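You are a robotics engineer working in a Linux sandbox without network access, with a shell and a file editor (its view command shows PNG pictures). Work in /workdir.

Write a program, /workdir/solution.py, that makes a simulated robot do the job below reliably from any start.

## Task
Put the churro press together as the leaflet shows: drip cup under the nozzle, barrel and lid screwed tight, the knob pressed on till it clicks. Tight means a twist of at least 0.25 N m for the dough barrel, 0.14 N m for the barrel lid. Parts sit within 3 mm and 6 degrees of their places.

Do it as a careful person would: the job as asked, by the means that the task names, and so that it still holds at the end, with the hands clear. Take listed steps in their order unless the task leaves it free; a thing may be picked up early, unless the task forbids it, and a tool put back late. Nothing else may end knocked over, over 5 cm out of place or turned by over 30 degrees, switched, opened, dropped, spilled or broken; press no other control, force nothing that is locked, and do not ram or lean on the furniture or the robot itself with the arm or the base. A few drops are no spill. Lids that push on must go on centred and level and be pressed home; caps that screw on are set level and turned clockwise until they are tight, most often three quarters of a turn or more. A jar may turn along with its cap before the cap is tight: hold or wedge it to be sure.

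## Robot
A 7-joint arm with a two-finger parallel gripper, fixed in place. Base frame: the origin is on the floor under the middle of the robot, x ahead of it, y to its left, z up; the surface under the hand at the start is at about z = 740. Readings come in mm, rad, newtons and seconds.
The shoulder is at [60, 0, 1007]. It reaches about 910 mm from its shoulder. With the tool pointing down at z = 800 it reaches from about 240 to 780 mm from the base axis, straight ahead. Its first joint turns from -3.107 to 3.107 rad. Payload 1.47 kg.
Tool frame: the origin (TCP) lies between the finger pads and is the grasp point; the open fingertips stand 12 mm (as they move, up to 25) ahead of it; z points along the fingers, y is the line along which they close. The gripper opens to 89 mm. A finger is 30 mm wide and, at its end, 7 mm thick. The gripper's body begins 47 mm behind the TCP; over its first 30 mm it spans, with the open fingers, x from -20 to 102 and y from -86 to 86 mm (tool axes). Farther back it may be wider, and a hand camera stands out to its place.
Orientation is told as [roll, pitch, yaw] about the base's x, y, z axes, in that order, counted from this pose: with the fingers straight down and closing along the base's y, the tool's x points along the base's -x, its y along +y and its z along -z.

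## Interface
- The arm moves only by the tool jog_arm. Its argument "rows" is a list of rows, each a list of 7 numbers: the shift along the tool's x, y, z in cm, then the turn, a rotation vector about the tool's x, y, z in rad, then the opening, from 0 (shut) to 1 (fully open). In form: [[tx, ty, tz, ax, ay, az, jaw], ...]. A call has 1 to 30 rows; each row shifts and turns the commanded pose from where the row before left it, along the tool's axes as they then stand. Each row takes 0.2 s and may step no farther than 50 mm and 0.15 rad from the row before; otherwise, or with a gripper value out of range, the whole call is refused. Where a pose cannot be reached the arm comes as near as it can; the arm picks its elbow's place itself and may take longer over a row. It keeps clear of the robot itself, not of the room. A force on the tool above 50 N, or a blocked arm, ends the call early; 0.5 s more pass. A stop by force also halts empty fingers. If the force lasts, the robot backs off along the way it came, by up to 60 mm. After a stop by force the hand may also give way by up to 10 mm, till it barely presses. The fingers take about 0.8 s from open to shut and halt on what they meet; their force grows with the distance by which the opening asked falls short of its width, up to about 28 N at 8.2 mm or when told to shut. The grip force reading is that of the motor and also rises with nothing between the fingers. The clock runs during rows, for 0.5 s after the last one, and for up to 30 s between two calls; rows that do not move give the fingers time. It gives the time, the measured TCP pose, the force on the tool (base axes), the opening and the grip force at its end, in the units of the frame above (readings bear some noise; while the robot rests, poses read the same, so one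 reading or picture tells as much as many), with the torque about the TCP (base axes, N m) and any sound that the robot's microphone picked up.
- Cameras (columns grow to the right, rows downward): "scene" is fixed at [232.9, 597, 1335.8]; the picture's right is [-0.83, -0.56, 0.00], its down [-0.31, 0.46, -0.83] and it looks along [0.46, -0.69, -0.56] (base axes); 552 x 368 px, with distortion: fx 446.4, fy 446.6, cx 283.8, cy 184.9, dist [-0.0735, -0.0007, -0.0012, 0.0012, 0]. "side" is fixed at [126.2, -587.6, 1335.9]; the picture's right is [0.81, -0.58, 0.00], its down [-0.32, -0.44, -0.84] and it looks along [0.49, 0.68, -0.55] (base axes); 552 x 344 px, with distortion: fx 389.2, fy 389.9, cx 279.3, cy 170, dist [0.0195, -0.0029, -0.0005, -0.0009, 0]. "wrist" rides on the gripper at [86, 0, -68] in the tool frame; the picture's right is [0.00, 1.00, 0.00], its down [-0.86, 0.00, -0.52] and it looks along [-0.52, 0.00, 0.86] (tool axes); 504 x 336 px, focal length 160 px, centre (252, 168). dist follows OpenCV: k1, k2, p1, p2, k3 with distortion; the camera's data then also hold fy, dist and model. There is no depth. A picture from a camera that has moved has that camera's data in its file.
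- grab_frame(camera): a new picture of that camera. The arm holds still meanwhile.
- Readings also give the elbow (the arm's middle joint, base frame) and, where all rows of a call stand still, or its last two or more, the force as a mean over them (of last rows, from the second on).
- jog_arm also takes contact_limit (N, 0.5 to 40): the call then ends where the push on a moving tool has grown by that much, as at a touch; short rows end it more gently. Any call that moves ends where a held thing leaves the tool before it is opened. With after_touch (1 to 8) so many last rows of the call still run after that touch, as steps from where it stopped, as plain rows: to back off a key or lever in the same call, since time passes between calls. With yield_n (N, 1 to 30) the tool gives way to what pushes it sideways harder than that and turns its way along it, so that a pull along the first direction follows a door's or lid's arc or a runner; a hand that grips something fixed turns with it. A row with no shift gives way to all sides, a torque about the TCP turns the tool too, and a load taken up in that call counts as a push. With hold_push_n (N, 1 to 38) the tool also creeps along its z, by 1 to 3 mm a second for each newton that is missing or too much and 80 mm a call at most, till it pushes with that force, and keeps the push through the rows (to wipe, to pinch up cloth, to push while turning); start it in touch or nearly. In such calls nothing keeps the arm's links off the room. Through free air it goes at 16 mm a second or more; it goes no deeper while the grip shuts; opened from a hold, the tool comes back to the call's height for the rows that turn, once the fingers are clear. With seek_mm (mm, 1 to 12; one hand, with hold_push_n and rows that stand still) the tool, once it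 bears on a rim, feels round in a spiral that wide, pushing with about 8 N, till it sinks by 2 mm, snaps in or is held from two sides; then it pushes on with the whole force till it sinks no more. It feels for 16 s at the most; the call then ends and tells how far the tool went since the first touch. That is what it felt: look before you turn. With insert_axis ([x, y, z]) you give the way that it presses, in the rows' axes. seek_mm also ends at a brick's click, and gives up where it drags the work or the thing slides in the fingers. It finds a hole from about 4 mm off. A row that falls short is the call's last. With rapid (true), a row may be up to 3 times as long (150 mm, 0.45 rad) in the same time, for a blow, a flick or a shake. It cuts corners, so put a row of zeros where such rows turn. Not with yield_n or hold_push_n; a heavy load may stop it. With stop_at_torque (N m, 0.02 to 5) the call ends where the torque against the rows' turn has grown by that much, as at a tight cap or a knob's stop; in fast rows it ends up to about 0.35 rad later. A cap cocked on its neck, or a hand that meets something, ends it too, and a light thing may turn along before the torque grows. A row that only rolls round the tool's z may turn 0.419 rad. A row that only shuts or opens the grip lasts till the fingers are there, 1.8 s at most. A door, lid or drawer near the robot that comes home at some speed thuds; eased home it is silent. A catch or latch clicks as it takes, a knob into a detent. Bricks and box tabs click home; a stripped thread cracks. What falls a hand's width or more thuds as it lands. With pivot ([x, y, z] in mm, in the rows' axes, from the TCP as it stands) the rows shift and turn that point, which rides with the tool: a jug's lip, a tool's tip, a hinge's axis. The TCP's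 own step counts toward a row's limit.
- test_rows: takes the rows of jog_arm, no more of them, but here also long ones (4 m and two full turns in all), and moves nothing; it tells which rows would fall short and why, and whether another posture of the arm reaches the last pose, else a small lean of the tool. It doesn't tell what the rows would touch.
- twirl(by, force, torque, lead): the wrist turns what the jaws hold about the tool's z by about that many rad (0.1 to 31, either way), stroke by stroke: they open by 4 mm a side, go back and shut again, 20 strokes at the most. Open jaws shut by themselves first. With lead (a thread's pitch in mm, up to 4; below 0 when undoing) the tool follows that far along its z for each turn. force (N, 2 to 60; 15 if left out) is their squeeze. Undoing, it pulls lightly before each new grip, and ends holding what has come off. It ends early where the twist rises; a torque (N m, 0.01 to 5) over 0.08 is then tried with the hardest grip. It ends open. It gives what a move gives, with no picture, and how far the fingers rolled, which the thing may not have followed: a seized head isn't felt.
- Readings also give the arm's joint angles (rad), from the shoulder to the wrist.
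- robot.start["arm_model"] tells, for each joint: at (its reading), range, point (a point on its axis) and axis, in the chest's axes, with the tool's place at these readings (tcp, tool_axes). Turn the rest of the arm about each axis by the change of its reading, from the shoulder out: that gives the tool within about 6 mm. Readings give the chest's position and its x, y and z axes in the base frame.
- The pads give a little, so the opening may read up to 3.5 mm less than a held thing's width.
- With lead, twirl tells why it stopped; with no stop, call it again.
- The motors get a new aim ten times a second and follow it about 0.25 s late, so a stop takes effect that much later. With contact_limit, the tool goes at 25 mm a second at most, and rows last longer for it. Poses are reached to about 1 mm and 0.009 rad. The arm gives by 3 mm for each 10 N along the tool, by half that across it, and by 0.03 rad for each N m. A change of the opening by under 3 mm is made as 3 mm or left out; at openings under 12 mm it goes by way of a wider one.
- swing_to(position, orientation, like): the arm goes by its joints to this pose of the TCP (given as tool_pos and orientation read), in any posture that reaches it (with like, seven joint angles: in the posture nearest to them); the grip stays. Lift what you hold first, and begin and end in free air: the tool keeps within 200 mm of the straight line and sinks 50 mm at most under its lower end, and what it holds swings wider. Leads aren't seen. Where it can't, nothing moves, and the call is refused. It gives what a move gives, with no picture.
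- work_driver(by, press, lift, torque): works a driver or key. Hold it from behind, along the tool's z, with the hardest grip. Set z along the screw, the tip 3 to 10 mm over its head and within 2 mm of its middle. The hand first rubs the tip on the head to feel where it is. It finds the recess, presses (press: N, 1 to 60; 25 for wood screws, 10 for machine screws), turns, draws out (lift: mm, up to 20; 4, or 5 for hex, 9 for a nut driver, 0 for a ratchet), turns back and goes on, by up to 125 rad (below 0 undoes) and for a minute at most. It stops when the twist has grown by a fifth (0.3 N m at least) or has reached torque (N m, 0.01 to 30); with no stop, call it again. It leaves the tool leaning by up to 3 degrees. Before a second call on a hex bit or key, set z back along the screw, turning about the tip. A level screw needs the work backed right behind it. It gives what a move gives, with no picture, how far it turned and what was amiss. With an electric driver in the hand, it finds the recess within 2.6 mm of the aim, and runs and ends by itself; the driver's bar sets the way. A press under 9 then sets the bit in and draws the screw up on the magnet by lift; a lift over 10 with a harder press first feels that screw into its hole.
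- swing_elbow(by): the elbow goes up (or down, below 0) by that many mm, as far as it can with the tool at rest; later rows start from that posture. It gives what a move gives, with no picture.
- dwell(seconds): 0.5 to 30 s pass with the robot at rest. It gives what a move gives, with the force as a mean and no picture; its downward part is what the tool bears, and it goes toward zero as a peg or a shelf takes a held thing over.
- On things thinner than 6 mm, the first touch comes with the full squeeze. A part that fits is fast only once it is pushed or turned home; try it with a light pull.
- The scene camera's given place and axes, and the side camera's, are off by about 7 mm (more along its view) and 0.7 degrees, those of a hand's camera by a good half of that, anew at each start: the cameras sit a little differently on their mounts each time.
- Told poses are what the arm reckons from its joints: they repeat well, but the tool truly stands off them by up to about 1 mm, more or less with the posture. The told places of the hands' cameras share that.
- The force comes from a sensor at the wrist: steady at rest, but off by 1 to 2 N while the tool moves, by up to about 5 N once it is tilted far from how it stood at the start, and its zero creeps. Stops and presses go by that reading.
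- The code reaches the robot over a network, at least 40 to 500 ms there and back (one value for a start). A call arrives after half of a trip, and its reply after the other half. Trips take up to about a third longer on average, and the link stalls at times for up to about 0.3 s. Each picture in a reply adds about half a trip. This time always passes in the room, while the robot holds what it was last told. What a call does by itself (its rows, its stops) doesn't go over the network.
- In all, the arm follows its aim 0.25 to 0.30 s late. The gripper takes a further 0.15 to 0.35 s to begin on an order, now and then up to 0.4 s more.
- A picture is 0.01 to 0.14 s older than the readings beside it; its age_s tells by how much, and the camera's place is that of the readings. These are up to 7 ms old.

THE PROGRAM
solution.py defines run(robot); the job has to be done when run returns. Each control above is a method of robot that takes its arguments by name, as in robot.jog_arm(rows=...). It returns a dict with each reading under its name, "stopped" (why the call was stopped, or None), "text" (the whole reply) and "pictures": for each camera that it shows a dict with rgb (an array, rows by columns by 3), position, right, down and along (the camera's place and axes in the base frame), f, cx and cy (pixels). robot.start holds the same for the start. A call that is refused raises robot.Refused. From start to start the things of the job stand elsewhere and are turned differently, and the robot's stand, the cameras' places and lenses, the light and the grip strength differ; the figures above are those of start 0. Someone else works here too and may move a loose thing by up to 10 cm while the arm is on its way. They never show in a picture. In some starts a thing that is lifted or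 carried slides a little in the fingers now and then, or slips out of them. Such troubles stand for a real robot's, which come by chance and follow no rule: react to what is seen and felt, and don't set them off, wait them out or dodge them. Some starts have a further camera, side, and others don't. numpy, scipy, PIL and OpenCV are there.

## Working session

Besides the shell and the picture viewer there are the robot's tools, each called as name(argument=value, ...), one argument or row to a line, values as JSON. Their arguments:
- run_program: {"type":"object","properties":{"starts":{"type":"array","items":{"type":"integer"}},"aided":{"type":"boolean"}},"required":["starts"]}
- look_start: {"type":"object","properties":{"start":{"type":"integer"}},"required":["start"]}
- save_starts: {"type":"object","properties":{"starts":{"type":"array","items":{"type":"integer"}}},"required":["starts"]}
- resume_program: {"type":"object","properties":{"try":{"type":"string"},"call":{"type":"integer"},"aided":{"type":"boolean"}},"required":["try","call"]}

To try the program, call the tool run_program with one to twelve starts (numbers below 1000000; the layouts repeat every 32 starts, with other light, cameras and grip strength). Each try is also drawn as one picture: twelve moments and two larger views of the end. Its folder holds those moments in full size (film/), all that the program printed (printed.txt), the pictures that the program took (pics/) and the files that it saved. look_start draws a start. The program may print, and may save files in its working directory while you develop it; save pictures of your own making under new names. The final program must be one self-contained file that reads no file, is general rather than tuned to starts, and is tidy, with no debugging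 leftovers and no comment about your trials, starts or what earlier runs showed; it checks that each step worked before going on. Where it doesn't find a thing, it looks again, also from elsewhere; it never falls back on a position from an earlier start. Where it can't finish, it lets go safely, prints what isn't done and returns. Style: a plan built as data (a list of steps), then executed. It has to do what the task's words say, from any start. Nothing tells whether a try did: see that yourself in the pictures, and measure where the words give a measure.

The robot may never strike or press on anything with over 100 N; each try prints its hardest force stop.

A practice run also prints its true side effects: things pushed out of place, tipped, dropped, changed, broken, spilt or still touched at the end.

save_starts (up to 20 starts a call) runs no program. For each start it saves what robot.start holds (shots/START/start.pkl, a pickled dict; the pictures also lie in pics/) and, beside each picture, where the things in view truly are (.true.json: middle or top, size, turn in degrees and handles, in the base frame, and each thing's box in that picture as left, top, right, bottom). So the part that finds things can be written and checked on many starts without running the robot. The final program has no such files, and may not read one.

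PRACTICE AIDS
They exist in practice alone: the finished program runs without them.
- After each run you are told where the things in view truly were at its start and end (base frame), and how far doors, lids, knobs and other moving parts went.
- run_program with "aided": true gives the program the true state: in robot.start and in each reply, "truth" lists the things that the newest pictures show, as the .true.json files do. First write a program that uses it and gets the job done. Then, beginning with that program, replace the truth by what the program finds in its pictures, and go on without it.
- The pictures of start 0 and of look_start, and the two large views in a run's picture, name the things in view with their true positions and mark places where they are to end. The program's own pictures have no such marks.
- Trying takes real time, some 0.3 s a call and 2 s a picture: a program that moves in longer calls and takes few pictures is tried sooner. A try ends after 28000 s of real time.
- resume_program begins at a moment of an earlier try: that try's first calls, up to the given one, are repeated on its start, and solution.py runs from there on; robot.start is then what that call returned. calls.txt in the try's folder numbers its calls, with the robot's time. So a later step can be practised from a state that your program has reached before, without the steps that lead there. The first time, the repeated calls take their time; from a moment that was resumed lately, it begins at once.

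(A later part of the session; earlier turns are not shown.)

```bash
cd /workdir; cat dev/src/3_vision.py dev/src/4_arm.py
```

```text
# ------------------------------------------------------------------ seeing

SURE = 0.38


def camera_frame(picture):
    u, _, v = np.linalg.svd(np.stack([picture[axis] for axis in ("right", "down", "along")], 1))
    return Frame(np.array(picture["position"], float), u @ v)


def likeness(rgb, colour):
    """How well pixels fit a named colour, from 0 to 1."""
    total = rgb.sum(-1) + 30
    traits = np.stack([(rgb[..., 0] - rgb[..., 1]) / total, (rgb[..., 1] - rgb[..., 2]) / total, np.log(total / 3)], -1)
    middle, spread = COLOURS[colour]
    return np.exp(-0.5 * (((traits - middle) / spread) ** 2).sum(-1))


class View:
    """A picture of the hand camera; rig is that camera's told pose on the tool."""
    BODY_ROW = 288      # the gripper's body fills the picture below this row

    def __init__(self, picture, rig, opening):
        self.image = gaussian_filter(picture["rgb"].astype(np.float32), (0.6, 0.6, 0))
        self.focal, self.middle = picture["f"], np.array([picture["cx"], picture["cy"]]) - 0.5
        self.told = camera_frame(picture)
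        self.tool = self.told @ rig.inverse()
        self.hand = Thing("fingers", Shape("black", (*fingers(opening), Pads(opening))), self.tool)

    def pixels(self, camera, points):
        seen = camera.local(points)
        return self.middle + self.focal * seen[..., :2] / np.maximum(seen[..., 2:], 1.0)

    def frames(self, camera, points):
        """Which points lie inside the picture."""
        column, row = np.moveaxis(self.pixels(camera, points), -1, 0)
        return ((camera.local(points)[..., 2] > 20) & (row > 4) & (row < self.BODY_ROW)
                & (column > 4) & (column < self.image.shape[1] - 5))

    def colours(self, pixels):
        where = [pixels[..., 1], pixels[..., 0]]
        return np.stack([map_coordinates(self.image[..., k], where, order=1, mode="nearest") for k in range(3)], -1)

    def edges(self, pixels, normals, reach):
        """Offset (px) and contrast of the best colour edge along each normal."""
        grain = max(0.25, reach / 10)
        steps = grain * np.arange(-np.ceil(reach / grain) - 4, np.ceil(reach / grain) + 5)
        colours = self.colours(pixels[:, None] + normals[:, None] * steps[:, None])
        slope, steps = length(colours[:, 4:] - colours[:, :-4]), steps[2:-2]
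        peaks = (slope[:, 1:-1] >= slope[:, 2:]) & (slope[:, 1:-1] > slope[:, :-2])
        worth = slope[:, 1:-1] * peaks * np.exp(-(steps[1:-1] / reach) ** 2)
        rows, best = np.arange(len(pixels)), worth.argmax(1) + 1
        before, peak, after = (slope[rows, best + k] for k in (-1, 0, 1))
        between = np.clip(0.5 * (before - after) / np.minimum(before - 2 * peak + after, -1e-6), -1, 1)
        return steps[best] + grain * between, peak * peaks.any(1)


class Sight:
    """Finds things in views and measures them by their edges."""

    def __init__(self):
        self.mount = Frame.upright((0, 0, 0))     # where the camera truly sits, in its told frame

    def camera(self, view):
        return view.told @ self.mount

    def visible(self, view, thing, points, others):
        camera = self.camera(view)
        free = view.frames(camera, points)
        for other in {thing, view.hand, *others} if thing is not view.hand else ():
            local, eye = other.pose.local(points), other.pose.local(camera.p)
            for solid in other.shape.solids:
                free &= ~solid.hides(local, eye, -0.15 if other is thing else 0.6)
        return free

    def match(self, view, thing, others, reach):
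        """The thing's visible edge points (in its own frame), each with the edge found next to it."""
        camera = self.camera(view)
        eye = thing.pose.local(camera.p)
        spacing = 3 * length(eye) / view.focal
        points, tangents = (np.vstack(rows) for rows in zip(
            *(line for solid in thing.shape.solids for line in solid.edges(eye, spacing))))
        free = self.visible(view, thing, thing.pose(points), others)
        points, tangents = points[free], tangents[free]
        pixels = view.pixels(camera, thing.pose(points))
        along = view.pixels(camera, thing.pose(points + 0.1 * tangents)) - pixels
        normals = along[:, ::-1] * (1, -1) / (length(along)[:, None] + 1e-9)
        offset, contrast = view.edges(pixels, normals, reach)
        return points, normals, pixels + normals * offset[:, None], contrast ** 2 / (contrast ** 2 + 6 ** 2), offset

    def fit(self, views, freedoms, others=(), mount=None, reaches=(3.5, 2.2, 1.5, 1.2)):
        """Moves things till their edges lie on those in the views.

        freedoms tells for each thing how it may move: six rows of steps as for Frame.nudged, each as
        large as is plausible. With mount, such rows for the camera, that is fitted along with them.
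        """
        things = list(freedoms)
        others = {*things, *others}
        starts, mount_start = [thing.pose for thing in things], self.mount
        bases = [*freedoms.values(), np.zeros((6, 6)) if mount is None else mount]
        state = np.zeros((len(bases), 6))
        for reach in reaches:
            matches = [(view, thing, self.match(view, thing, others, reach))
                       for view in views for thing in things + [view.hand] * (mount is not None)]
            for _ in range(3):
                normal, pull = np.eye(state.size), -state.ravel()
                for view, thing, (points, normals, found, trust, _) in matches:
                    camera, pose = self.camera(view), thing.pose
                    seen = camera.local(pose(points))
                    miss = ((view.pixels(camera, pose(points)) - found) * normals).sum(1)
                    slope = np.c_[normals, -(normals * seen[:, :2]).sum(1) / seen[:, 2]] * view.focal / seen[:, 2:]
                    rows = np.zeros((len(points), *state.shape))
                    rows[:, -1] = -np.c_[slope, np.cross(seen, slope) / 100] @ bases[-1].T
                    if thing in freedoms:
                        way = slope @ camera.R.T
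                        rows[:, things.index(thing)] = np.c_[way, np.cross(points @ pose.R.T, way) / 100] @ freedoms[thing].T
                    rows = rows.reshape(-1, state.size)
                    weight = 2 * trust / (1 + (miss / (0.25 * reach)) ** 2)
                    normal += rows.T @ (weight[:, None] * rows)
                    pull = pull - rows.T @ (weight * miss)
                state += np.linalg.solve(normal, pull).reshape(state.shape)
                for thing, start, base, amounts in zip(things, starts, bases, state):
                    thing.pose = start.nudged(amounts @ base)
                self.mount = mount_start.nudged(state[-1] @ bases[-1])

    def support(self, views, thing, others=()):
        """The share of the thing's visible edges that the views bear out; 0 if too little of it shows."""
        matches = [self.match(view, thing, others, 1.2) for view in views]
        marks = np.concatenate([trust * np.exp(-(offset / 0.7) ** 2) for *_, trust, offset in matches])
        return marks.sum() / max(len(marks), 16)

    def find_mount(self, views):
        """Places the camera on the hand by the outline of the open fingers."""
        tries = []
        for shift in product((-5, 5), (0,), (-12, 0, 12)):
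            self.mount = Frame.upright(shift)
            self.fit(views, {}, mount=np.diag([6, 6, 10, 0, 0, 1.0]), reaches=(10, 7, 5, 3, 2))
            tries.append((sum(self.support([view], view.hand) for view in views), self.mount))
        self.mount = max(tries, key=lambda entry: entry[0])[1]

    def tint(self, views, thing, others=()):
        """How well the visible part of the thing's first solid has its colour."""
        solid = thing.shape.solids[0]
        points = thing.pose(np.vstack([solid.face(), solid.flank()]))
        marks = np.concatenate([likeness(view.colours(view.pixels(
            self.camera(view), points[self.visible(view, thing, points, others)])), thing.shape.colour) for view in views])
        return marks.sum() / max(len(marks), 4)

    def guesses(self, views, shape, height, area, count):
        """The likeliest upright poses of a shape within an area, by the outline and colour of its top face."""
        face = shape.solids[0]
        outline, tangents = (np.vstack(rows) for rows in zip(*face.edges(1e4 * UP, 1.0)))
        middle = (outline.min(0) + outline.max(0)) / 2 * (1, 1, 0)
        outline, inside = outline - middle, face.face() - middle
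        extent = length(outline[:, :2]).max()
        cell = 2.0 if extent < 70 else 3.0
        size = int(extent / cell) + 2
        grid = np.stack(np.meshgrid(*(np.arange(a - size * cell, b + size * cell, cell) for a, b in zip(*area)),
                                    [height + outline[:, 2].max()], indexing="ij"), -1)[:, :, 0]
        maps, cover = 0.0, 0.0
        for view in views:
            camera = self.camera(view)
            rgb = cv2.remap(view.image, view.pixels(camera, grid).astype(np.float32), None, cv2.INTER_LINEAR)
            dx, dy = np.gradient(rgb, axis=(0, 1))
            xx, xy, yy = (gaussian_filter((a * b).sum(-1), 0.8) for a, b in ((dx, dx), (dx, dy), (dy, dy)))
            shown = view.frames(camera, grid)
            traits = [(yy - xx) / (xx + yy + 60), -2 * xy / (xx + yy + 60), likeness(rgb, shape.colour)]
            maps, cover = maps + shown * np.stack(traits), cover + shown
        maps = (maps / np.maximum(cover, 1)).astype(np.float32)

        def average(layer, points, weights):
            kernel = np.zeros((2 * size + 1, 2 * size + 1), np.float32)
            np.add.at(kernel, tuple(np.round(points[:, :2] / cell).astype(int).T + size), weights / len(points))
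            return cv2.filter2D(maps[layer], -1, kernel)[size:-size, size:-size]

        yaws = np.arange(-PI / 2, PI / 2, 2 * cell / extent) if shape.period else np.zeros(1)
        scores = []
        for yaw in yaws:
            axes, angles = turn(yaw * UP).T, 2 * (np.arctan2(tangents[:, 1], tangents[:, 0]) + yaw)
            edge = average(0, outline @ axes, np.cos(angles)) + average(1, outline @ axes, np.sin(angles))
            scores.append(np.maximum(edge, 0) * (0.1 + average(2, inside @ axes, 1.0)))
        best, which, places = np.max(scores, 0), np.argmax(scores, 0), grid[size:-size, size:-size, :2]
        poses = []
        for _ in range(count):
            peak = np.unravel_index(best.argmax(), best.shape)
            for flip in (0, PI) if shape.period > PI else (0,):
                poses.append(Frame.upright((*places[peak], height), yaws[which[peak]] + flip) @ Frame.upright(-middle))
            best[length(places - places[peak]) < 0.7 * extent] = 0
        return poses

    def merit(self, views, thing, others):
        """How surely the thing is where it is supposed to be; SURE or more if it is."""
        return self.support(views, thing, others) * min(1.0, 0.3 + 2 * self.tint(views, thing, others))

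    def confirm(self, views, thing, others, freedom=None):
        """Refines the thing's pose if it is about where it was supposed to be."""
        guess = replace(thing)
        others = [other for other in others if other is not thing]
        self.fit(views, {guess: lying(thing.shape) if freedom is None else freedom}, others, reaches=(5, 3.5, 2.2, 1.5, 1.2))
        if self.merit(views, guess, others) < SURE:
            return False
        thing.pose = guess.pose
        return True

    def search(self, views, thing, others, area):
        """Looks for the thing standing anywhere in the area, clear of the others."""
        others = [other for other in others if other is not thing]
        found = []
        for pose in self.guesses(views, thing.shape, TABLE + thing.shape.rest, area, 5):
            guess = replace(thing, pose=pose)
            if not any(other.covers(pose.p) for other in others):
                self.fit(views, {guess: lying(thing.shape)}, others, reaches=(5, 5, 3.5, 2.2, 1.5))
                found.append((self.merit(views, guess, others), guess.pose))
        merit, pose = max(found, key=lambda entry: entry[0], default=(0, None))
        if merit >= SURE:
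            thing.pose = pose
        return merit >= SURE


def lying(shape):
    """How a thing that stands upright may be off its supposed pose, as rows for Sight.fit."""
    return np.diag([5, 5, 0 if shape is STAND else 1.5, 0, 0, 5 if shape.period else 0])


# ------------------------------------------------------------------ moving

SHOULDER = np.array([60.0, 0.0, 1007.0])
WIDE = 88.7     # the gripper's full opening


class Setback(Exception):
    """Something did not go as planned; the step may be tried again."""


def azimuth(point):
    return np.arctan2(point[1] - SHOULDER[1], point[0] - SHOULDER[0])


@dataclass(frozen=True)
class Stance:
    """A pose of the tool, fingers down. The camera is on the side it is facing; lean swings the tips that way."""
    p: np.ndarray
    facing: float
    lean: float = 0.0

    @property
    def frame(self):
        return Frame(self.p, turn(self.facing * UP) @ turn((0, -self.lean, 0)) @ np.diag([1.0, -1.0, -1.0]))

    @staticmethod
    def putting(point, place, facing, lean=0.0):
        """The stance that puts a point of the tool frame at a place."""
        return Stance(place - Stance(np.zeros(3), facing, lean).frame(point), facing, lean)

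    def moved(self, shift):
        return replace(self, p=self.p + shift)

    def toward(self, other, share):
        return Stance(self.p + share * (other.p - self.p), self.facing + share * (other.facing - self.facing),
                      self.lean + share * (other.lean - self.lean))

    def slack(self):
        """How much farther the arm could stretch."""
        frame = self.frame
        x, y, z = frame.local(SHOULDER) + (0, 0, 247)
        return 649 - np.hypot(z, np.hypot(x, y) - 76)

    def reachable(self):
        return self.slack() > 7 and abs(self.facing - azimuth(self.p)) < 2.3

    def drawn_in(self):
        """The nearest stance toward the robot that the arm can stretch to."""
        stance = self
        while stance.slack() < 9 and stance.p[0] > 300:
            stance = stance.moved(-4 * heading(azimuth(self.p)))
        return stance


class Arm:
    """The robot's controls in terms of stances."""

    def __init__(self, robot):
        self.robot = robot
        self.read(robot.start)
        self.jaw = min(self.opening, WIDE)
        self.rig = self.tool.inverse() @ camera_frame(robot.start["pictures"]["wrist"])

    def read(self, reply):
        axes = Rotation.from_euler("xyz", reply["orientation"]).as_matrix() @ np.diag([-1.0, 1.0, -1.0])
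        self.tool = Frame(np.array(reply["tool_pos"], float), axes)
        self.opening, self.joints = reply["opening"], reply["joint angles"]
        self.force = np.array(reply.get("mean force", reply["wrist_force"]), float)
        self.text, self.stopped = reply["text"], reply["stopped"]

    @property
    def stance(self):
        rough = self.joints[0] - self.joints[6]
        facing = np.arctan2(self.tool.R[0, 1], -self.tool.R[1, 1])
        return Stance(self.tool.p, rough + wrap(facing - rough), np.arcsin(self.tool.R[2, 0]))

    def look(self):
        view = View(self.robot.grab_frame(camera="wrist")["pictures"]["wrist"], self.rig, self.opening)
        self.tool = view.tool
        return view

    def jog(self, steps, **options):
        """Runs steps (shift in mm and turn, both in the tool's axes) till they end or one is stopped."""
        rows = [[*(float(mm) / 10 for mm in step[:3]), *map(float, step[3:]), self.jaw / WIDE] for step in steps]
        for first in range(0, len(rows), 30):
            self.read(self.robot.jog_arm(rows=rows[first:first + 30], **options))
            if self.stopped:
                return

    def steps(self, goal, pace):
        start = self.stance
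        swing = np.hypot(goal.facing - start.facing, goal.lean - start.lean)
        count = int(max(length(goal.p - start.p) / pace, swing / 0.12)) + 1
        frames = [self.tool] + [start.toward(goal, (k + 1) / count).frame for k in range(count)]
        changes = [a.inverse() @ b for a, b in zip(frames, frames[1:])]
        return [np.r_[change.p, Rotation.from_matrix(change.R).as_rotvec()] for change in changes]

    def move(self, goal, pace=35.0):
        """Goes straight to a stance through free air."""
        for _ in range(3):
            self.jog(self.steps(goal, pace))
            if self.stopped:
                raise Setback(f"the arm was stopped: {self.stopped}")
            if length(self.tool.p - goal.p) < 4:
                return
        raise Setback("the arm did not get where it was sent")

    def settle(self, goal, point=(0, 0, 0), within=0.8):
        """Trims the pose till a point of the tool frame is right over the place it has in the goal."""
        for _ in range(5):
            miss = goal.frame(point) - self.tool(point)
            askew = Rotation.from_matrix(self.tool.R.T @ goal.frame.R).as_rotvec()
            if length(miss[:2]) < within and abs(miss[2]) < 1 and length(askew) < 0.012:
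                return
            askew *= 0.8 * (length(askew) > 0.008)
            gain = 0.6 if length(miss) < 1.5 else 1.0
            self.jog([np.r_[gain * miss @ self.tool.R - np.cross(askew, point), askew], np.zeros(6)])
            if self.stopped:
                raise Setback(f"the arm was stopped: {self.stopped}")

    def feel(self, shift, pace=2.0, limit=4.0):
        """Shifts the tool slowly; True if it met something on the way."""
        count = int(length(shift) / pace) + 1
        self.jog([np.r_[shift @ self.tool.R / count, 0, 0, 0]] * count, contact_limit=limit)
        if self.stopped and "as much as was asked" not in self.stopped:
            raise Setback(f"the arm was stopped: {self.stopped}")
        return bool(self.stopped)

    def press(self, force, rows=5, **options):
        """Pushes straight down."""
        self.jog([np.zeros(6)] * rows, hold_push_n=force, insert_axis=(-UP @ self.tool.R).tolist(), **options)

    def grip(self, opening):
        self.jaw = min(opening, WIDE)
        self.jog([np.zeros(6)])

    def twirl(self, angle, torque, lead):
        self.read(self.robot.twirl(by=angle, force=25, torque=torque, lead=lead))
        self.jaw = min(self.opening, WIDE)
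```

```bash
cd /workdir; cat dev/src/5_job.py
```

```text
# ------------------------------------------------------------------ the work

@dataclass(frozen=True)
class Part:
    """A part of the press. Heights are those of its underside over the table, unless said otherwise."""
    name: str
    shape: Shape
    width: float            # where it is gripped
    hold: float             # height of the fingertips over its underside
    home: float             # in the finished press
    entry: float            # where it begins to meet what it goes into or over
    guide: str = "stand"    # the thing that it is lined up with
    squeeze: float = 0.0    # the opening asked for when gripping
    torque: float = 0.0


WORK_AREA = ((420, -560), (860, 560))
COLLAR_TOP = TABLE + STAND.height
THREAD_PITCH, THREAD_DEPTH = 3.0, 6.0
# The hand has to lean to get under the collar: the side of the camera, and the leans along the cup's way.
CUP_STYLES = ((1, (0.3, 0.3, 0.3, 0.3)), (-1, (0.0, 0.15, -0.05, -0.27)), (-1, (0.0, 0.15, -0.05, -0.22)))


def around(point, radius):
    return point[:2] - radius, point[:2] + radius


class Job:
    """What is known of the table, and the skills that the plan calls on."""

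    def __init__(self, robot, parts):
        self.arm, self.sight = Arm(robot), Sight()
        self.stand = Thing("stand", STAND)
        self.things = {part.name: Thing(part.name, part.shape) for part in parts} | {"stand": self.stand}
        self.parts = parts
        self.fixtures = []      # the trays and the leaflet
        self.mounted = []       # the things that are on the stand
        self.held = None        # the thing in the fingers...
        self.grip = None        # ...and its pose in the tool frame

    # ---- what is where

    def known(self):
        return [thing for thing in self.things.values() if thing.pose is not None]

    def loose(self):
        return [thing for thing in self.things.values() if thing not in (self.stand, self.held, *self.mounted)]

    def look(self):
        view = self.arm.look()
        if self.held:
            self.held.pose = view.tool @ self.grip
        return view

    def overview(self, x=570.0):
        """Three pictures that cover the table."""
        views = []
        for y in sorted((-190.0, 0.0, 190.0), reverse=self.arm.tool.p[1] > 0):
            self.travel(Stance(np.array([x, y, 985.0]), 0.0, 0.34), WIDE)
            views.append(self.look())
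        return views

    def find(self, things, views=None):
        """Searches the whole table for things, looking again from elsewhere while any is missing."""
        for x in (570.0, 520.0, 620.0):
            views = views or self.overview(x)
            for thing in things:
                thing.pose = None
            things = [thing for thing in things if not self.sight.search(views, thing, self.known(), WORK_AREA)]
            if not things:
                return
            views = None
        raise Setback("not found: " + ", ".join(thing.name for thing in things))

    def refresh(self, view):
        """Checks on the loose things in a view; searches for those that are no longer where they were."""
        lost = []
        for thing in self.loose():
            if thing.pose is None:
                lost.append(thing)
            elif self.in_plain_view(view, thing) and not (
                    self.sight.confirm([view], thing, self.known())
                    or self.sight.search([view], thing, self.known(), around(thing.pose.p, 120))):
                lost.append(thing)
        if lost:
            self.find(lost)
        return not lost

    def in_plain_view(self, view, thing):
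        points = thing.pose(thing.shape.solids[0].face())
        near = length(thing.pose.p - view.told.p) < 360
        return near and self.sight.visible(view, thing, points, self.known()).mean() > 0.7

    def track_stand(self, views):
        """Measures the stand anew, with all that is on it."""
        before = self.stand.pose
        others = [thing for thing in self.known() if thing not in self.mounted]
        if not (self.sight.confirm(views, self.stand, self.known())
                or self.sight.search(views, self.stand, others, around(before.p, 130))):
            raise Setback("the stand is not where it was")
        for thing in self.mounted:
            thing.pose = self.stand.pose @ before.inverse() @ thing.pose

    # ---- keeping clear

    def clearance(self, stances, opening, ignore=()):
        """For each stance, how near the hand and what it holds come to anything else."""
        points = np.vstack([solid.skin() for solid in (*HAND_BODY, *fingers(opening))])
        if self.held:
            points = np.vstack([points, self.grip(self.held.shape.skin())])
        cloud = np.stack([stance.frame(points) for stance in stances])
        gaps = np.full(cloud.shape[:2], 40.0)
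        for thing in self.known() + self.fixtures:
            if thing is not self.held and thing not in ignore:
                skin = thing.pose(thing.shape.skin())
                near = ((cloud > skin.min(0) - 40) & (cloud < skin.max(0) + 40)).all(-1)
                gaps[near] = np.minimum(gaps[near], thing.distance(cloud[near]))
        return gaps.min(1)

    def travel(self, goal, opening=None):
        """Goes to a stance by the lowest way that keeps clear of everything."""
        start = self.arm.stance
        widest = max(self.arm.opening, opening or 0)
        wanted = min(18, *self.clearance([start, goal], widest)) - 2
        routes = [[goal]]
        for height, inward in product(np.arange(max(start.p[2], goal.p[2]), 1150, 25), (0, 80)):
            over = [end.moved((height - end.p[2]) * UP).drawn_in() for end in (start, goal)]
            middle = over[0].toward(over[1], 0.5)
            routes.append([over[0], *[middle.moved(-inward * heading(azimuth(middle.p)))] * bool(inward), over[1], goal])
        room, route = -np.inf, None
        for option in routes:
            path = [a.toward(b, share) for a, b in zip([start] + option, option)
                    for share in np.linspace(0, 1, 3 + int((length(b.p - a.p) + 100 * abs(b.facing - a.facing)) / 14))[1:]]
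            if room < wanted and min(stance.slack() for stance in path) > min(4, start.slack() - 1):
                gap = self.clearance(path, widest).min()
                if gap > room + 1 or gap >= wanted:
                    room, route = gap, option
        if room < min(wanted, 4):
            raise Setback("there is no clear way")
        for corner in route:
            if corner is goal and opening:
                self.arm.jaw = opening
            if corner is goal or length(corner.p - self.arm.tool.p) > 3:
                self.arm.move(corner, 30.0 if self.held else 45.0)

    def roomiest(self, options, opening, ignore=()):
        """Of lists of stances, the one that is reachable and leaves most room, turning and leaning little."""
        rated = []
        for stances in options:
            if all(stance.reachable() for stance in stances):
                room, first = self.clearance(stances, opening, ignore).min(), stances[0]
                awkward = 3 * abs(first.facing - azimuth(first.p)) + 30 * abs(first.lean)
                rated.append((min(room, 22) - awkward - 50 * (room < 1), room, stances))
        _, room, stances = max(rated, key=lambda entry: entry[0], default=(0, 0, None))
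        if room < 1:
            raise Setback("there is no room for the hand")
        return stances

    def rise(self, by):
        self.arm.move(self.arm.stance.moved(by * UP).drawn_in(), 12.0)

    def overlook(self, back, facings=None):
        """A view from close over the press, with the camera drawn back toward its axis by so much."""
        top = np.r_[self.stand.pose.p[:2], self.summit() + 42]
        facings = azimuth(top) + np.arange(-2, 2.1, 0.5) if facings is None else facings
        options = [[Stance(top - back * heading(facing), facing).drawn_in()] for facing in facings]
        self.travel(self.roomiest(options, self.arm.opening)[0])
        view = self.look()
        self.track_stand([view])
        return view

    def summit(self):
        return max(thing.pose.p[2] + thing.shape.height for thing in (self.stand, *self.mounted))

    # ---- picking up and putting down

    def grasps(self, part, leans):
        thing = self.things[part.name]
        facings = azimuth(thing.pose.p) + np.arange(-2.2, 2.21, 0.2)
        if part.shape.period:
            facings = thing.pose.yaw + PI * np.arange(-2, 3)
        for facing, lean in product(facings, leans):
            tips = thing.pose.p + (part.hold + 15 * np.sin(abs(lean))) * UP
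            grasp = Stance.putting((0, 0, fingertip(part.width)), tips, facing, lean)
            yield [grasp, grasp.moved((part.shape.height - part.hold + 14) * UP)]

    def pick(self, part, leans=(0.0, 0.12, 0.24, 0.36)):
        thing, opening = self.things[part.name], part.width + 22
        if thing.pose is None:
            self.find([thing])
        for _ in range(4):
            grasp, hover = self.roomiest(self.grasps(part, leans), opening, [thing])
            if self.arm.tool.p[2] > 900 or length(self.arm.tool.p - hover.p) > 60:
                self.travel(hover.moved(max(0, 945 - hover.p[2]) * UP).drawn_in(), opening)
                self.refresh(self.look())
                grasp, hover = self.roomiest(self.grasps(part, leans), opening, [thing])
            self.travel(hover, opening)
            before, view = thing.pose, self.look()
            if not self.sight.confirm([view], thing, self.known()):
                self.rise(70)
            elif length(thing.pose.p - before.p) < 6:
                break
        else:
            raise Setback(f"the {part.name} does not stay where it was seen")
        shift = thing.pose.p - before.p
        grasp = replace(grasp.moved(shift), facing=grasp.facing + thing.pose.yaw - before.yaw)
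        self.arm.settle(replace(grasp, p=hover.p + shift))
        if self.arm.feel((grasp.p[2] - self.arm.tool.p[2]) * UP, 4.0, 5.0) and self.arm.tool.p[2] > grasp.p[2] + 3:
            raise Setback(f"the fingers met something over the {part.name}")
        self.arm.settle(grasp)
        self.arm.grip(part.squeeze)
        if not part.squeeze and abs(self.arm.opening - part.width) > 3:
            raise Setback(f"the fingers did not close on the {part.name}")
        self.held, self.grip = thing, self.arm.tool.inverse() @ thing.pose
        self.rise(25)
        self.measure_grip(self.look())

    def measure_grip(self, view):
        """Finds how the held thing lies between the pads, where it may have slid or swung."""
        x, y, z = view.tool.R.T
        pads = view.tool((0, 0, fingertip(self.arm.opening) - 5))
        nothing = np.zeros(3)
        swing = np.r_[np.cross(y, self.held.pose.p - pads) / 100, y]
        freedom = np.array([np.r_[3 * x, nothing], np.r_[0.3 * y, nothing], np.r_[2 * z, nothing],
                            np.r_[nothing, 0.1 * x], 3 * swing, np.r_[nothing, 0.3 * z]])
        if not self.sight.confirm([view], self.held, self.known(), freedom):
            raise Setback(f"the {self.held.name} is not in the fingers as it should be")
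        self.grip = view.tool.inverse() @ self.held.pose

    def carrying(self, place, facing):
        """The stance that holds the thing upright with its underside at a place."""
        axis = self.grip.R[:, 2]
        return Stance.putting(self.grip.p, place, facing, np.arctan2(axis[0], -axis[2]))

    def underside(self):
        """Height over the table of the held thing."""
        return self.arm.tool(self.grip.p)[2] - TABLE

    def let_go(self, by=12.0):
        thing, pose = self.held, self.arm.tool @ self.grip
        self.arm.grip(max(self.arm.opening, 2 * 5) + by)
        thing.pose, self.held = Frame.upright(pose.p, pose.yaw), None

    # ---- fitting

    def seat(self, part, height=None):
        """The place on the press's axis, as the part's guide shows it, at a height over the table."""
        return np.r_[self.things[part.guide].pose.p[:2], TABLE + (part.home if height is None else height)]

    def leans_for(self, part):
        """The leans with which the arm can stretch to the top of the press."""
        place = self.seat(part, part.entry + part.hold + 12)
        return [lean for lean in (0.0, 0.12, 0.24, 0.36)
                if Stance.putting((0, 0, fingertip(part.width)), place + 15 * lean * UP, azimuth(place), lean).reachable()]

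    def present(self, part):
        """Fetches a part and lines it up just over its entry."""
        if self.held is None:
            self.pick(part, self.leans_for(part))
        facings = azimuth(self.stand.pose.p) + np.arange(-2, 2.1, 0.5)
        if part.shape.period:
            facings = self.stand.pose.yaw + PI / 2 + PI * np.arange(-2, 2)
        hover = self.roomiest([[self.carrying(self.seat(part, part.entry + 7), facing)] for facing in facings],
                              self.arm.opening, [self.stand, *self.mounted])[0]
        aside = 18 * UP - 22 * heading(hover.facing) + 30 * heading(hover.facing + PI / 2) * bool(part.shape.period)
        self.travel(hover.moved(aside).drawn_in())
        view = self.look()
        self.measure_grip(view)
        self.track_stand([view])
        if part.guide != "stand":
            self.sight.confirm([view], self.things[part.guide], self.known(), np.diag([1.0, 1.0, 0, 0, 0, 0]))
        self.arm.move(self.carrying(self.seat(part, part.entry + 7), hover.facing), 10.0)
        self.measure_grip(self.look())
        facing = hover.facing
        if part.shape.period:
            facing = self.arm.stance.facing + wrap(self.stand.pose.yaw + PI / 2 - self.held.pose.yaw, PI)
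        self.arm.settle(self.carrying(self.seat(part, part.entry + 3), facing), self.grip.p, 0.45)

    def insert(self, part, height):
        """Lowers the held part till it rests at about a height, feeling for the way in where it catches."""
        for _ in range(4):
            stages = ((part.entry - 6, 1.2), (height + 5, 4.0), (height - 3, 1.2))
            for level, pace in stages:
                level = max(level, height - 3)
                if self.underside() > level + 0.5 and self.arm.feel((level - self.underside()) * UP, pace):
                    break
            if self.underside() < height + 1.8:
                return
            self.arm.press(8, seek_mm=3)
        raise Setback(f"the {part.name} does not go in")

    def check_seated(self, part, back=35, facings=None):
        """Looks whether the part is in its place."""
        thing = self.things[part.name]
        thing.pose = Frame.upright(self.seat(part), thing.pose.yaw)
        if thing not in self.mounted:
            self.mounted.append(thing)
        view = self.overlook(back, facings)
        home = thing.pose = Frame.upright(self.seat(part), thing.pose.yaw)
        freedom = np.diag([1, 1, 3, 2, 2, 3 * bool(part.shape.period)]) if part.shape is not CUP else np.diag([3, 3, 0, 0, 0, 0])
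        seen = self.sight.confirm([view], thing, self.known(), freedom)
        if not seen or length(thing.pose.p - home.p) > 2.6 or thing.pose.tilt > 0.08:
            raise Setback(f"the {part.name} is not seated")
        thing.pose = Frame.upright(np.r_[thing.pose.p[:2], home.p[2]], thing.pose.yaw)

    # ---- the steps of the plan

    def survey(self):
        """Finds everything, and on the way the true place of the camera on the hand."""
        start = Stance(np.array([520.0, 0.0, 1020.0]), 0.0)
        self.arm.read(self.arm.robot.swing_to(position=start.p.tolist(), orientation=[0, 0, PI], like=[0, 0, 0, 1.6, 0, 1.6, 0]))
        views = self.overview()
        self.sight.find_mount(views)
        foot = self.sight.guesses(views, LEAFLET_FOOT, TABLE, ((650, -300), (950, 300)), 1)[0]
        self.fixtures = [Thing("leaflet", LEAFLET, foot @ Frame(np.zeros(3), turn((0, LEAFLET_LEAN, 0))))]
        self.fixtures += [Thing("tray", TRAY, pose) for pose in self.sight.guesses(views, TRAY, TABLE, WORK_AREA, 2)]
        self.find([self.stand, *sorted(self.loose(), key=lambda thing: -thing.shape.solids[0].skin().max())], views)
        doubt = np.diag([2, 2, 2, 1, 1, 0.5])
        self.sight.fit(views, {thing: lying(thing.shape) for thing in self.known()}, mount=doubt)
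        top, close = self.stand.pose(STAND.height * UP), []
        for facing in azimuth(top) + np.array([-1.5, 0, 1.5]):
            options = [[Stance(top + lift * UP + 25 * heading(facing), facing)] for lift in (52, 75, 100)]
            self.travel(self.roomiest(options, WIDE)[0])
            close.append(self.look())
        self.track_stand(close[-1:])
        self.sight.fit(close, {self.stand: lying(STAND)}, self.known(), mount=doubt)

    def cup_way(self, part, side, leans):
        """Stances to set the cup down on the plate, then to push it in; side 1 has the camera toward the collar."""
        stand = self.stand.pose
        facing = azimuth(stand.p) + wrap(stand.yaw + PI * (side > 0) - azimuth(stand.p))
        tips = stand((60, 0, part.home + part.hold + 15 * leans[0]))
        way = [Stance.putting((0, 0, fingertip(part.width)), tips, facing, leans[0])]
        for away, lean in zip((95, 58, 25.5), leans[1:]):
            way.append(Stance.putting((15 * side, 0, fingertip(20)), stand((away, 0, part.home + 12)), facing, lean))
        return way

    def cup_style(self, part):
        """The one of CUP_STYLES that leaves the hand most room; None if none will do."""
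        cup, rated = self.things[part.name], []
        for style in CUP_STYLES:
            way = self.cup_way(part, *style)
            if all(stance.reachable() for stance in way):
                tight = min(*self.clearance(way[:1], part.width + 12, [cup]), *self.clearance(way[1:], 20, [cup]))
                room = self.clearance(way, part.width + 12, [self.stand, cup]).min()
                if tight > 2.5 and room > 7:
                    rated.append((tight + min(room, 20), style))
        return max(rated, default=(0, None))[1]

    def workable(self, part):
        """Whether the arm gets at the top of the press and at the cup's way in."""
        top = self.stand.pose.p + 295 * UP
        return Stance(top, azimuth(top)).reachable() and self.cup_style(part) is not None

    def make_room(self, part):
        """Slides the stand by its collar, as little as will do, if the arm can't do the work where it stands."""
        if self.workable(part):
            return
        stand, origin = self.stand, self.stand.pose
        obstacles = [thing for thing in self.known() + self.fixtures if thing is not stand]
        skin = origin(STAND.skin())
        gap = min(8, *(thing.distance(skin).min() for thing in obstacles)) - 1
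        for way, angle in product(np.arange(15, 200, 5), (0, 0.4, -0.4, 0.8, -0.8, 1.3, -1.3)):
            shift = -way * heading(azimuth(origin.p) + angle)
            swept = skin + np.linspace(0, 1, 6)[:, None, None] * shift
            stand.pose = Frame(origin.p + shift * (1 - 6 / way), origin.R)
            if min(thing.distance(swept).min() for thing in obstacles) >= gap and self.workable(part):
                break
        else:
            stand.pose = origin
            raise Setback("there is no place for the stand within reach")
        stand.pose = origin
        grasps = [Stance(origin(88 * UP), origin.yaw + PI / 2 + PI * turns) for turns in range(-2, 2)]
        grasp, hover = self.roomiest([[grasp, grasp.moved(35 * UP)] for grasp in grasps], WIDE, [stand])
        self.travel(hover, WIDE)
        self.track_stand([self.look()])
        if length(stand.pose.p - origin.p) > 4 or self.arm.feel(grasp.p - self.arm.tool.p, 4.0, 5.0):
            raise Setback("the stand has moved")
        self.arm.grip(0)
        if abs(self.arm.opening - 66) > 3:
            raise Setback("the fingers did not close on the collar")
        self.arm.move(self.arm.stance.moved(shift + 1.5 * UP), 3.0)
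        self.arm.grip(WIDE)
        stand.pose = Frame(stand.pose.p + shift, stand.pose.R)
        self.rise(45)
        self.track_stand([self.look()])
        if not self.workable(part):
            raise Setback("the stand is still out of reach")

    def slide_in(self, part):
        """Sets the cup down on the stand's plate and pushes it between the rails."""
        cup = self.things[part.name]
        style = self.cup_style(part)
        if style is None:
            raise Setback("there is no way in for the cup")
        way = self.cup_way(part, *style)
        self.pick(part, [way[0].lean])
        self.travel(self.carrying(self.stand.pose((74, 0, part.home + 22)), way[0].facing))
        view = self.look()
        self.measure_grip(view)
        self.track_stand([view])
        way = self.cup_way(part, *style)
        self.arm.move(self.carrying(self.stand.pose((60, 0, part.home + 5)), way[0].facing), 8.0)
        self.arm.feel(-5.5 * UP, 1.2)
        self.let_go()
        self.arm.move(way[1], 8.0)
        self.arm.grip(20)
        self.arm.move(way[2], 5.0)
        self.arm.move(way[2].toward(way[3], 0.8), 4.0)
        self.arm.feel(way[3].p - self.arm.tool.p, 1.0)
        self.arm.move(way[2], 10.0)
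        cup.pose = Frame.upright(self.seat(part))
        self.check_seated(part, -25, self.stand.pose.yaw + PI * np.arange(-2, 3))

    def drop_in(self, part):
        """Lets a flat part go in the mouth of the collar, with the fingertips just over the rim."""
        self.present(part)
        tips = self.arm.tool((0, 0, fingertip(self.arm.opening)))[2] - 15 * abs(self.arm.stance.lean)
        self.arm.feel((COLLAR_TOP + 0.7 - tips) * UP, 1.2)
        self.let_go(part.width + 9 - self.arm.opening)
        self.rise(20)
        self.check_seated(part)

    def lower_in(self, part):
        """Lowers a part all the way to its place and lets go."""
        self.present(part)
        self.insert(part, part.home)
        self.let_go(18)
        self.rise_clear(part)
        self.check_seated(part)

    def rise_clear(self, part):
        thing = self.things[part.name]
        top = max(t.pose.p[2] + t.shape.height for t in (thing, *self.mounted))
        self.rise(max(5, top + 8 - self.arm.tool((0, 0, fingertip(self.arm.opening)))[2]))

    def screw_on(self, part):
        """Sets a part level on its thread and turns it till it is tight."""
        self.present(part)
        self.insert(part, part.home + THREAD_DEPTH)
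        tips = self.seat(part, self.underside() + part.hold)
        level = Stance.putting((0, 0, fingertip(part.width)), tips, self.arm.stance.facing)
        self.let_go()
        self.arm.move(level, 5.0)
        self.arm.settle(level)
        for _ in range(3):
            self.arm.twirl(16, part.torque, THREAD_PITCH)
            if self.arm.stopped:
                break
        tight = "torque" in (self.arm.stopped or "")
        self.rise_clear(part)
        self.check_seated(part)
        if not tight:
            raise Setback(f"the {part.name} did not come tight")

    def snap_on(self, part):
        """Sets the knob on the rod and presses it with the shut fingers till it clicks."""
        self.present(part)
        self.insert(part, part.home + 2)
        self.let_go(16)
        self.rise_clear(part)
        self.arm.grip(0)
        top = self.seat(part, part.home + 2 + part.shape.height)
        stance = Stance.putting((0, 0, fingertip(0)), top + 3 * UP, azimuth(top))
        self.arm.move(stance, 10.0)
        self.arm.settle(stance)
        self.arm.feel(-8 * UP, 1.2)
        self.arm.press(38, rows=12)
        clicked = "snap" in self.arm.text or "click" in self.arm.text
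        self.rise(15)
        self.arm.grip(50)
        self.check_seated(part)
        if not clicked:
            raise Setback(f"the {part.name} did not click")

    def withdraw(self):
        self.travel(Stance(np.array([500.0, 0.0, 1060.0]), 0.0), WIDE)


# ------------------------------------------------------------------ the plan

@dataclass(frozen=True)
class Step:
    what: str
    skill: object
    part: Part = None


DRIP_CUP = Part("drip cup", CUP, width=56, hold=8, home=14, entry=14)
PLAN = [
    Step("find the parts", Job.survey),
    Step("get the stand within reach", Job.make_room, DRIP_CUP),
    Step("slide the drip cup under the collar", Job.slide_in, DRIP_CUP),
    Step("put the star nozzle into the collar", Job.drop_in,
         Part("star nozzle", NOZZLE, width=49, hold=13, home=60, entry=94)),
    Step("lay the sealing ring on the nozzle", Job.drop_in,
         Part("sealing ring", RING, width=49, hold=2, home=78, entry=94, squeeze=43)),
    Step("screw the dough barrel tight", Job.screw_on,
         Part("dough barrel", BARREL, width=49, hold=88, home=84, entry=94, torque=0.35)),
    Step("put the plunger into the barrel", Job.lower_in,
         Part("plunger", PLUNGER, width=10, hold=118, home=84, entry=194, guide="dough barrel")),
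    Step("screw the barrel lid tight", Job.screw_on,
         Part("barrel lid", LID, width=58, hold=8, home=183.5, entry=250, guide="dough barrel", torque=0.2)),
    Step("put the cross handle on the rod", Job.lower_in,
         Part("cross handle", HANDLE, width=22, hold=4, home=224, entry=250, guide="plunger")),
    Step("press the top knob on till it clicks", Job.snap_on,
         Part("top knob", KNOB, width=26, hold=6, home=242, entry=250, guide="plunger")),
    Step("take the hand away", Job.withdraw),
]


def run(robot):
    job = Job(robot, [step.part for step in PLAN if step.part])
    for number, step in enumerate(PLAN):
        try:
            step.skill(job, *[step.part] * bool(step.part))
        except Setback as setback:
            print(f"Could not {step.what}: {setback}")
            return
```

```bash
cd /workdir; cat dev/harness.py dev/lib.py dev/build.sh dev/sh.py; cat dev/mock.py; ls runs | tail -30
```

```text
# ======================= development harness =======================
import pickle as _pk, time as _tm, traceback as _tb
np.set_printoptions(suppress=True,precision=1,linewidth=200)
_LOG=[]; _TR={}
def _brief(r):
    skip=('t:','tool_pos','orientation','wrist_force','moment','opening','finger_force','joint','elbow','chest','mean force','stopped')
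    ex=[l for l in r['text'].split('\n') if not l.startswith(skip)]
    return f"t{r['t']} {r['tool_pos']} {r['orientation']} F{r.get('mean force',r['wrist_force'])} o{r['opening']} g{r['finger_force']} {r['stopped'] or ''} {ex or ''}"
class _Robot:
    def __init__(s,r): s.r=r; s.start=r.start; s.Refused=r.Refused; s.n=0; s.last=r.start; s.shots=[]
    def __getattr__(s,name):
        def call(**kw):
            r=getattr(s.r,name)(**kw); s.n+=1
            for t in r.get('truth',[]) or []: _TR[t['name']]=t
            if name=='grab_frame':
                s.shots.append({'pictures':r['pictures'],'truth':r.get('truth'),'state':s.last,'call':s.n}); _say(f'#{s.n} PIC {len(s.shots)-1}')
            else:
                s.last=r; _say(f"#{s.n} {name[:4]}{len(kw.get('rows',[]))} {({k:v for k,v in kw.items() if k not in('rows','insert_axis')}) or ''} {_brief(r)}")
            return r
        return call
_F=open('log.txt','w')
def _say(*a): print(*a,file=_F,flush=True)
def _err(thing):
    t=_TR.get({'stand':'press stand'}.get(thing.name,thing.name))
    if t is None or thing.pose is None: return ''
    c=thing.pose((18,0,47) if thing.shape is STAND else (0,0,thing.shape.height/2))
    return f"err{c-np.array(t['centre'])} true{t['centre']} y{t['yaw']:.0f} tilt{t['tilt']}"
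def _wrap_sight(name):
    f=getattr(Sight,name)
    def g(self,views,thing,others,*a):
        before=thing.pose; m=[]; me=Sight.merit
        def merit(s,v,t,o):
            x=me(s,v,t,o); m.append(f"{s.support(v,t,o):.2f}/{s.tint(v,t,o):.2f}"); return x
        Sight.merit=merit
        ok=f(self,views,thing,others,*a); Sight.merit=me
        p=thing.pose
        _say(f"     {name} {thing.name} {'ok' if ok else 'FAILED'} {' '.join(m)}",*([] if p is None else [p.p,f"y{np.degrees(p.yaw):.1f} tilt{np.degrees(p.tilt):.1f}",'' if before is None else f"d{p.p-before.p}",_err(thing)]))
        _LOG.append((name,len(_R[0].shots)-1,len(views),thing.name,ok,mvec(self.mount),{t.name:(t.pose.p,t.pose.R) for t in [*others,thing] if t.pose is not None},None if before is None else (before.p,before.R)))
        return ok
    setattr(Sight,name,g)
def mvec(m): return np.r_[m.p,Rotation.from_matrix(m.R).as_rotvec()*100]
_wrap_sight('confirm'); _wrap_sight('search')
def _wrap_job(name):
    f=getattr(Job,name)
    def g(self,*a,**k):
        _say(f"== {name} {a[0].name if a and hasattr(a[0],'name') else ''}"); return f(self,*a,**k)
    setattr(Job,name,g)
for _n in ('pick','present','insert','check_seated','find','let_go','rise_clear','recover'):
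    if hasattr(Job,_n): _wrap_job(_n)
_si=Setback.__init__
def _sinit(s,*a): _say('!!!! SETBACK',*a); Exception.__init__(s,*a)
Setback.__init__=_sinit
_run=run; _R=[None]
def run(robot):
    r=_R[0]=_Robot(robot); t0=_tm.process_time()
    try: _run(r)
    except Exception: _say(_tb.format_exc()); print(_tb.format_exc()[-600:])
    finally:
        _pk.dump(r.shots,open('shots.pkl','wb')); _pk.dump(_LOG,open('fits.pkl','wb')); _pk.dump(robot.start,open('start.pkl','wb'))
        print('calls',r.n,'pics',len(r.shots),'cpu',round(_tm.process_time()-t0))
import glob,pickle,time,json,sys,os
for f in sorted(glob.glob('/workdir/dev/src/[0-9]*.py')): exec(compile(open(f).read(),f,'exec'))
np.set_printoptions(suppress=True,precision=2,linewidth=170)
SH={'press stand':STAND,'drip cup':CUP,'star nozzle':NOZZLE,'sealing ring':RING,'plunger':PLUNGER,'cross handle':HANDLE,'dough barrel':BARREL,'barrel lid':LID,'top knob':KNOB}
def toolof(st): return Frame(np.array(st['tool_pos'],float),Rotation.from_euler('xyz',st['orientation']).as_matrix()@np.diag([-1.,1,-1]))
def views_of(run):
    S=[s for s in pickle.load(open(f'/workdir/runs/{run}/shots.pkl','rb')) if 'wrist' in s['pictures']]
    V=[]; st=pickle.load(open(f'/workdir/shots/{run.split("start")[1]}/start.pkl','rb')); rig=toolof(st).inverse()@camera_frame(st['pictures']['wrist'])
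    for s in S:
        v=View(s['pictures']['wrist'],rig,s['state']['opening']); v.raw=s['pictures']['wrist']['rgb']; v.truth=s.get('truth'); V.append(v)
    return V
def true_things(truth):
    out={}
    for t in truth:
        if t['name'] not in SH: continue
        sh=SH[t['name']]; c=np.array(t['centre'],float); yaw=np.radians(t['yaw']); c[2]=t['foot_top_z'][0]
        if sh is STAND: yaw-=PI/2; c-=18*heading(yaw)
        out[t['name']]=Thing(t['name'],sh,Frame.upright(c,yaw))
    return out
def overlay(sight,v,things,box=None,sc=3,others=None):
    im=cv2.resize(v.raw[...,::-1],None,fx=sc,fy=sc,interpolation=cv2.INTER_CUBIC)
    for t in things:
        pts,n,found,trust,off=sight.match(v,t,others or things,1.2)
        for q,w,o in zip((v.pixels(sight.camera(v),t.pose(pts))+.5)*sc-.5,trust,off):
            cv2.circle(im,(int(q[0]*16),int(q[1]*16)),16,(0,255,0) if w>.5 and abs(o)<.6 else (255,0,255),-1,cv2.LINE_AA,4)
    if box: im=im[int(box[1]*sc):int(box[3]*sc),int(box[0]*sc):int(box[2]*sc)]
    return im
def tile(ims,nc,path='/workdir/dev/a.png'):
    ims=list(ims)
    while len(ims)%nc: ims.append(ims[0]*0)
    cv2.imwrite(path,np.vstack([np.hstack(ims[i:i+nc]) for i in range(0,len(ims),nc)]))
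def mvec(m): return np.r_[m.p,Rotation.from_matrix(m.R).as_rotvec()*100]
STARTS=(0,1,2,3,5,6,7,9,14,17,20,21)
def sight_of(s):
    S=Sight(); S.mount=Frame.upright((0,0,0)).nudged(np.array(json.load(open('/workdir/dev/cal.json'))[str(s)])); return S
NAMES={**SH,'stand':STAND}
def run_data(run):
    d=f'/workdir/runs/{run}/'; st=pickle.load(open(d+'start.pkl','rb')); rig=toolof(st).inverse()@camera_frame(st['pictures']['wrist'])
    V=[]
    for s in pickle.load(open(d+'shots.pkl','rb')):
        v=View(s['pictures']['wrist'],rig,s['state']['opening']); v.raw=s['pictures']['wrist']['rgb']; v.truth=s.get('truth'); v.call=s['call']; V.append(v)
    F=[]
    for kind,k,n,name,ok,m,poses,before in pickle.load(open(d+'fits.pkl','rb')):
        S=Sight(); S.mount=Frame.upright((0,0,0)).nudged(m); T={a:Thing(a,NAMES[a],Frame(*b)) for a,b in poses.items()}
        F.append(dict(kind=kind,k=k,views=V[k-n+1:k+1],name=name,ok=ok,S=S,T=T,before=before and Frame(*before)))
    return V,F
def show_fit(f,box=(122,20,382,250),sc=2.5,refit=False):
    t=f['T'][f['name']]
    if refit: f['S'].fit(f['views'],{t:lying(t.shape)},f['T'].values(),reaches=(5,3.5,2.2,1.5,1.2))
    im=overlay(f['S'],f['views'][-1],[t],box,sc,list(f['T'].values())); cv2.putText(im,f"{f['k']} {f['name']}",(3,14),0,.5,(255,0,255),1); return im
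#!/bin/bash
cd /workdir; cat dev/src/[0-9]*.py > dev/clean.py
if [ "$1" = final ]; then cp dev/clean.py solution.py; else cat dev/clean.py dev/harness.py > solution.py; fi
python -c "import ast;ast.parse(open('solution.py').read())" && python -m pyflakes dev/clean.py 2>/dev/null; wc -l solution.py
import pickle,cv2,numpy as np,sys,glob
run=sorted(glob.glob(f'runs/{sys.argv[1]}*'))[-1]
S=pickle.load(open(f'{run}/shots.pkl','rb'))
idx=eval(sys.argv[2]); nc=int(sys.argv[3]) if len(sys.argv)>3 else 3; sc=float(sys.argv[4]) if len(sys.argv)>4 else 1
box=eval(sys.argv[5]) if len(sys.argv)>5 else (0,0,504,336)
ims=[]
for i in idx:
    im=cv2.resize(list(S[i]['pictures'].values())[0]['rgb'][...,::-1],(504,336))[box[1]:box[3],box[0]:box[2]]
    im=cv2.resize(im,None,fx=sc,fy=sc,interpolation=cv2.INTER_CUBIC); cv2.putText(im,str(i),(3,16),0,.6,(255,0,255),2); ims.append(im)
while len(ims)%nc: ims.append(ims[0]*0)
cv2.imwrite('dev/a.png',np.vstack([np.hstack(ims[i:i+nc]) for i in range(0,len(ims),nc)]))
# kinematic stand-in: checks the planning on all layouts, with true poses in place of vision
exec(open('/workdir/dev/lib.py').read())
def layout(s):
    T={}
    for f in glob.glob(f'/workdir/shots/{s}/pics/*.true.json'):
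        for t in json.load(open(f))['things']: T[t['name']]=t
    return T
def complete(s):
    T=layout(s)
    for n,t in layout(s+32).items(): T.setdefault(n,t)
    for tray,part,off in (('grey spares tray','cross handle',(-15,0,0)),('grey parts tray','dough barrel',(-60,-40,0))):
        t=T[part]; T.setdefault(tray,{'name':tray,'yaw':t['yaw'],'centre':Frame.upright(t['centre'],np.radians(t['yaw']+90))(off)})
    T.setdefault('churro press leaflet',{'name':'l','yaw':-90,'centre':[900,(T['grey spares tray']['centre'][1]+T['grey parts tray']['centre'][1])/2+30,873]})
    return T
class Mock:
    Refused=RuntimeError
    def __init__(s,k):
        s.start=pickle.load(open(f'/workdir/shots/{k}/start.pkl','rb')); s.T=toolof(s.start); s.rig=s.T.inverse()@camera_frame(s.start['pictures']['wrist']); s.o=88.7; s.n=0; s.width=0; s.t=0; s.f=0; s.slack=99
    def rep(s,**k):
        s.n+=1; f=np.arctan2(s.T.R[0,1],-s.T.R[1,1]); s.f+=wrap(f-s.f); az=azimuth(s.T.p)
        return {'tool_pos':s.T.p.tolist(),'orientation':Rotation.from_matrix(s.T.R@np.diag([-1.,1,-1])).as_euler('xyz').tolist(),'opening':s.o,'joint angles':[az,0,0,0,0,0,az-s.f],'wrist_force':[0,0,0],'text':'heard: snap','heard':'snap','stopped':None,**k}
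    def swing_to(s,position,**k): s.T=Stance(np.array(position),0).frame; return s.rep()
    def jog_arm(s,rows,**k):
        for r in rows:
            assert length(np.array(r[:3]))<=5 and length(np.array(r[3:6]))<=.15 and 0<=r[6]<=1,r
            s.T=s.T@Frame(np.array(r[:3])*10,turn(np.array(r[3:6]))); s.o=max(r[6]*88.7,s.width); s.t+=.2; s.f+=wrap(np.arctan2(s.T.R[0,1],-s.T.R[1,1])-s.f)
        s.t+=.8; return s.rep()
    def twirl(s,**k): s.o=74; return s.rep(stopped='torque')
    def grab_frame(s,camera):
        c=s.T@s.rig; return {'pictures':{'wrist':{'rgb':np.zeros((336,504,3),'u1'),'position':c.p,'right':c.R[:,0],'down':c.R[:,1],'along':c.R[:,2],'f':160,'cx':252,'cy':168}}}
def mock_run(k,move=None,verbose=False,upto=99):
    T=complete(k); TT=true_things(T.values()); TT['stand']=TT.pop('press stand'); r=Mock(k); notes=[]
    if move: move(TT)
    job=Job(r,[s.part for s in PLAN if s.part]); S=job.sight
    def search(views,thing,others,area): thing.pose=TT[thing.name].pose; return True
    def guesses(views,shape,*a):
        if shape is TRAY: return [Frame.upright((*t['centre'][:2],740),np.radians(t['yaw']+90)) for n,t in T.items() if 'tray' in n]
        t=T['churro press leaflet']; y=np.radians(t['yaw']+90); return [Frame.upright(np.r_[t['centre'][:2],740]-98*heading(y),y)]
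    S.search=search; S.guesses=guesses; S.confirm=lambda *a,**k:True; S.fit=lambda *a,**k:None; S.find_mount=lambda v:None; S.merit=lambda *a:1
    ro=job.roomiest; cur=['']
    def roomiest(options,opening,ignore=()):
        st=ro(options,opening,ignore); c=job.clearance(st,opening,ignore).min()
        if len(st)==2:
            r.width=66 if job.stand in ignore else [p.width for p in job.parts if p.name==ignore[0].name][0]
            if job.stand not in ignore and ignore[0].shape is RING: r.width=0
        if c<(12 if cur[0] not in('cup','lid') else 4): notes.append(f"{cur[0]}:{'pick' if len(st)==2 else 'at'} c{c:.0f} l{st[0].lean:.2f}")
        return st
    job.roomiest=roomiest; lg=job.let_go
    def let_go(*a,**k): lg(*a,**k); r.width=0
    job.let_go=let_go
    for step in PLAN[:upto]:
        cur[0]=step.part.name.split()[-1] if step.part else step.what.split()[0]
        try:
            if step.skill is Job.slide_in: notes.append(f"slid{length(job.stand.pose.p-TT['stand'].pose.p):.0f} {(job.cup_style(step.part) or [0,[0]])[1][-1]}")
            step.skill(job,*[step.part]*bool(step.part))
        except Setback as e: notes.append(f'FAIL {step.what}: {e}'); break
    return job,r,list(dict.fromkeys(notes))
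if __name__=='__main__':
    for k in eval(sys.argv[1]):
        t0=time.time()
        try: job,r,notes=mock_run(k); print(k,f'n{r.n} t{r.t:.0f} cpu{time.time()-t0:.0f}',*notes,sep=' | ')
        except KeyError as e: print(k,'missing',e)
003_start0
004_start0
005_start0
006_start0
007_start0
008_start0
009_start0
009_start1
009_start14
009_start17
009_start2
009_start20
009_start21
009_start3
009_start5
009_start6
009_start7
009_start9
010_start1
011_start1
012_start1
013_start1
```

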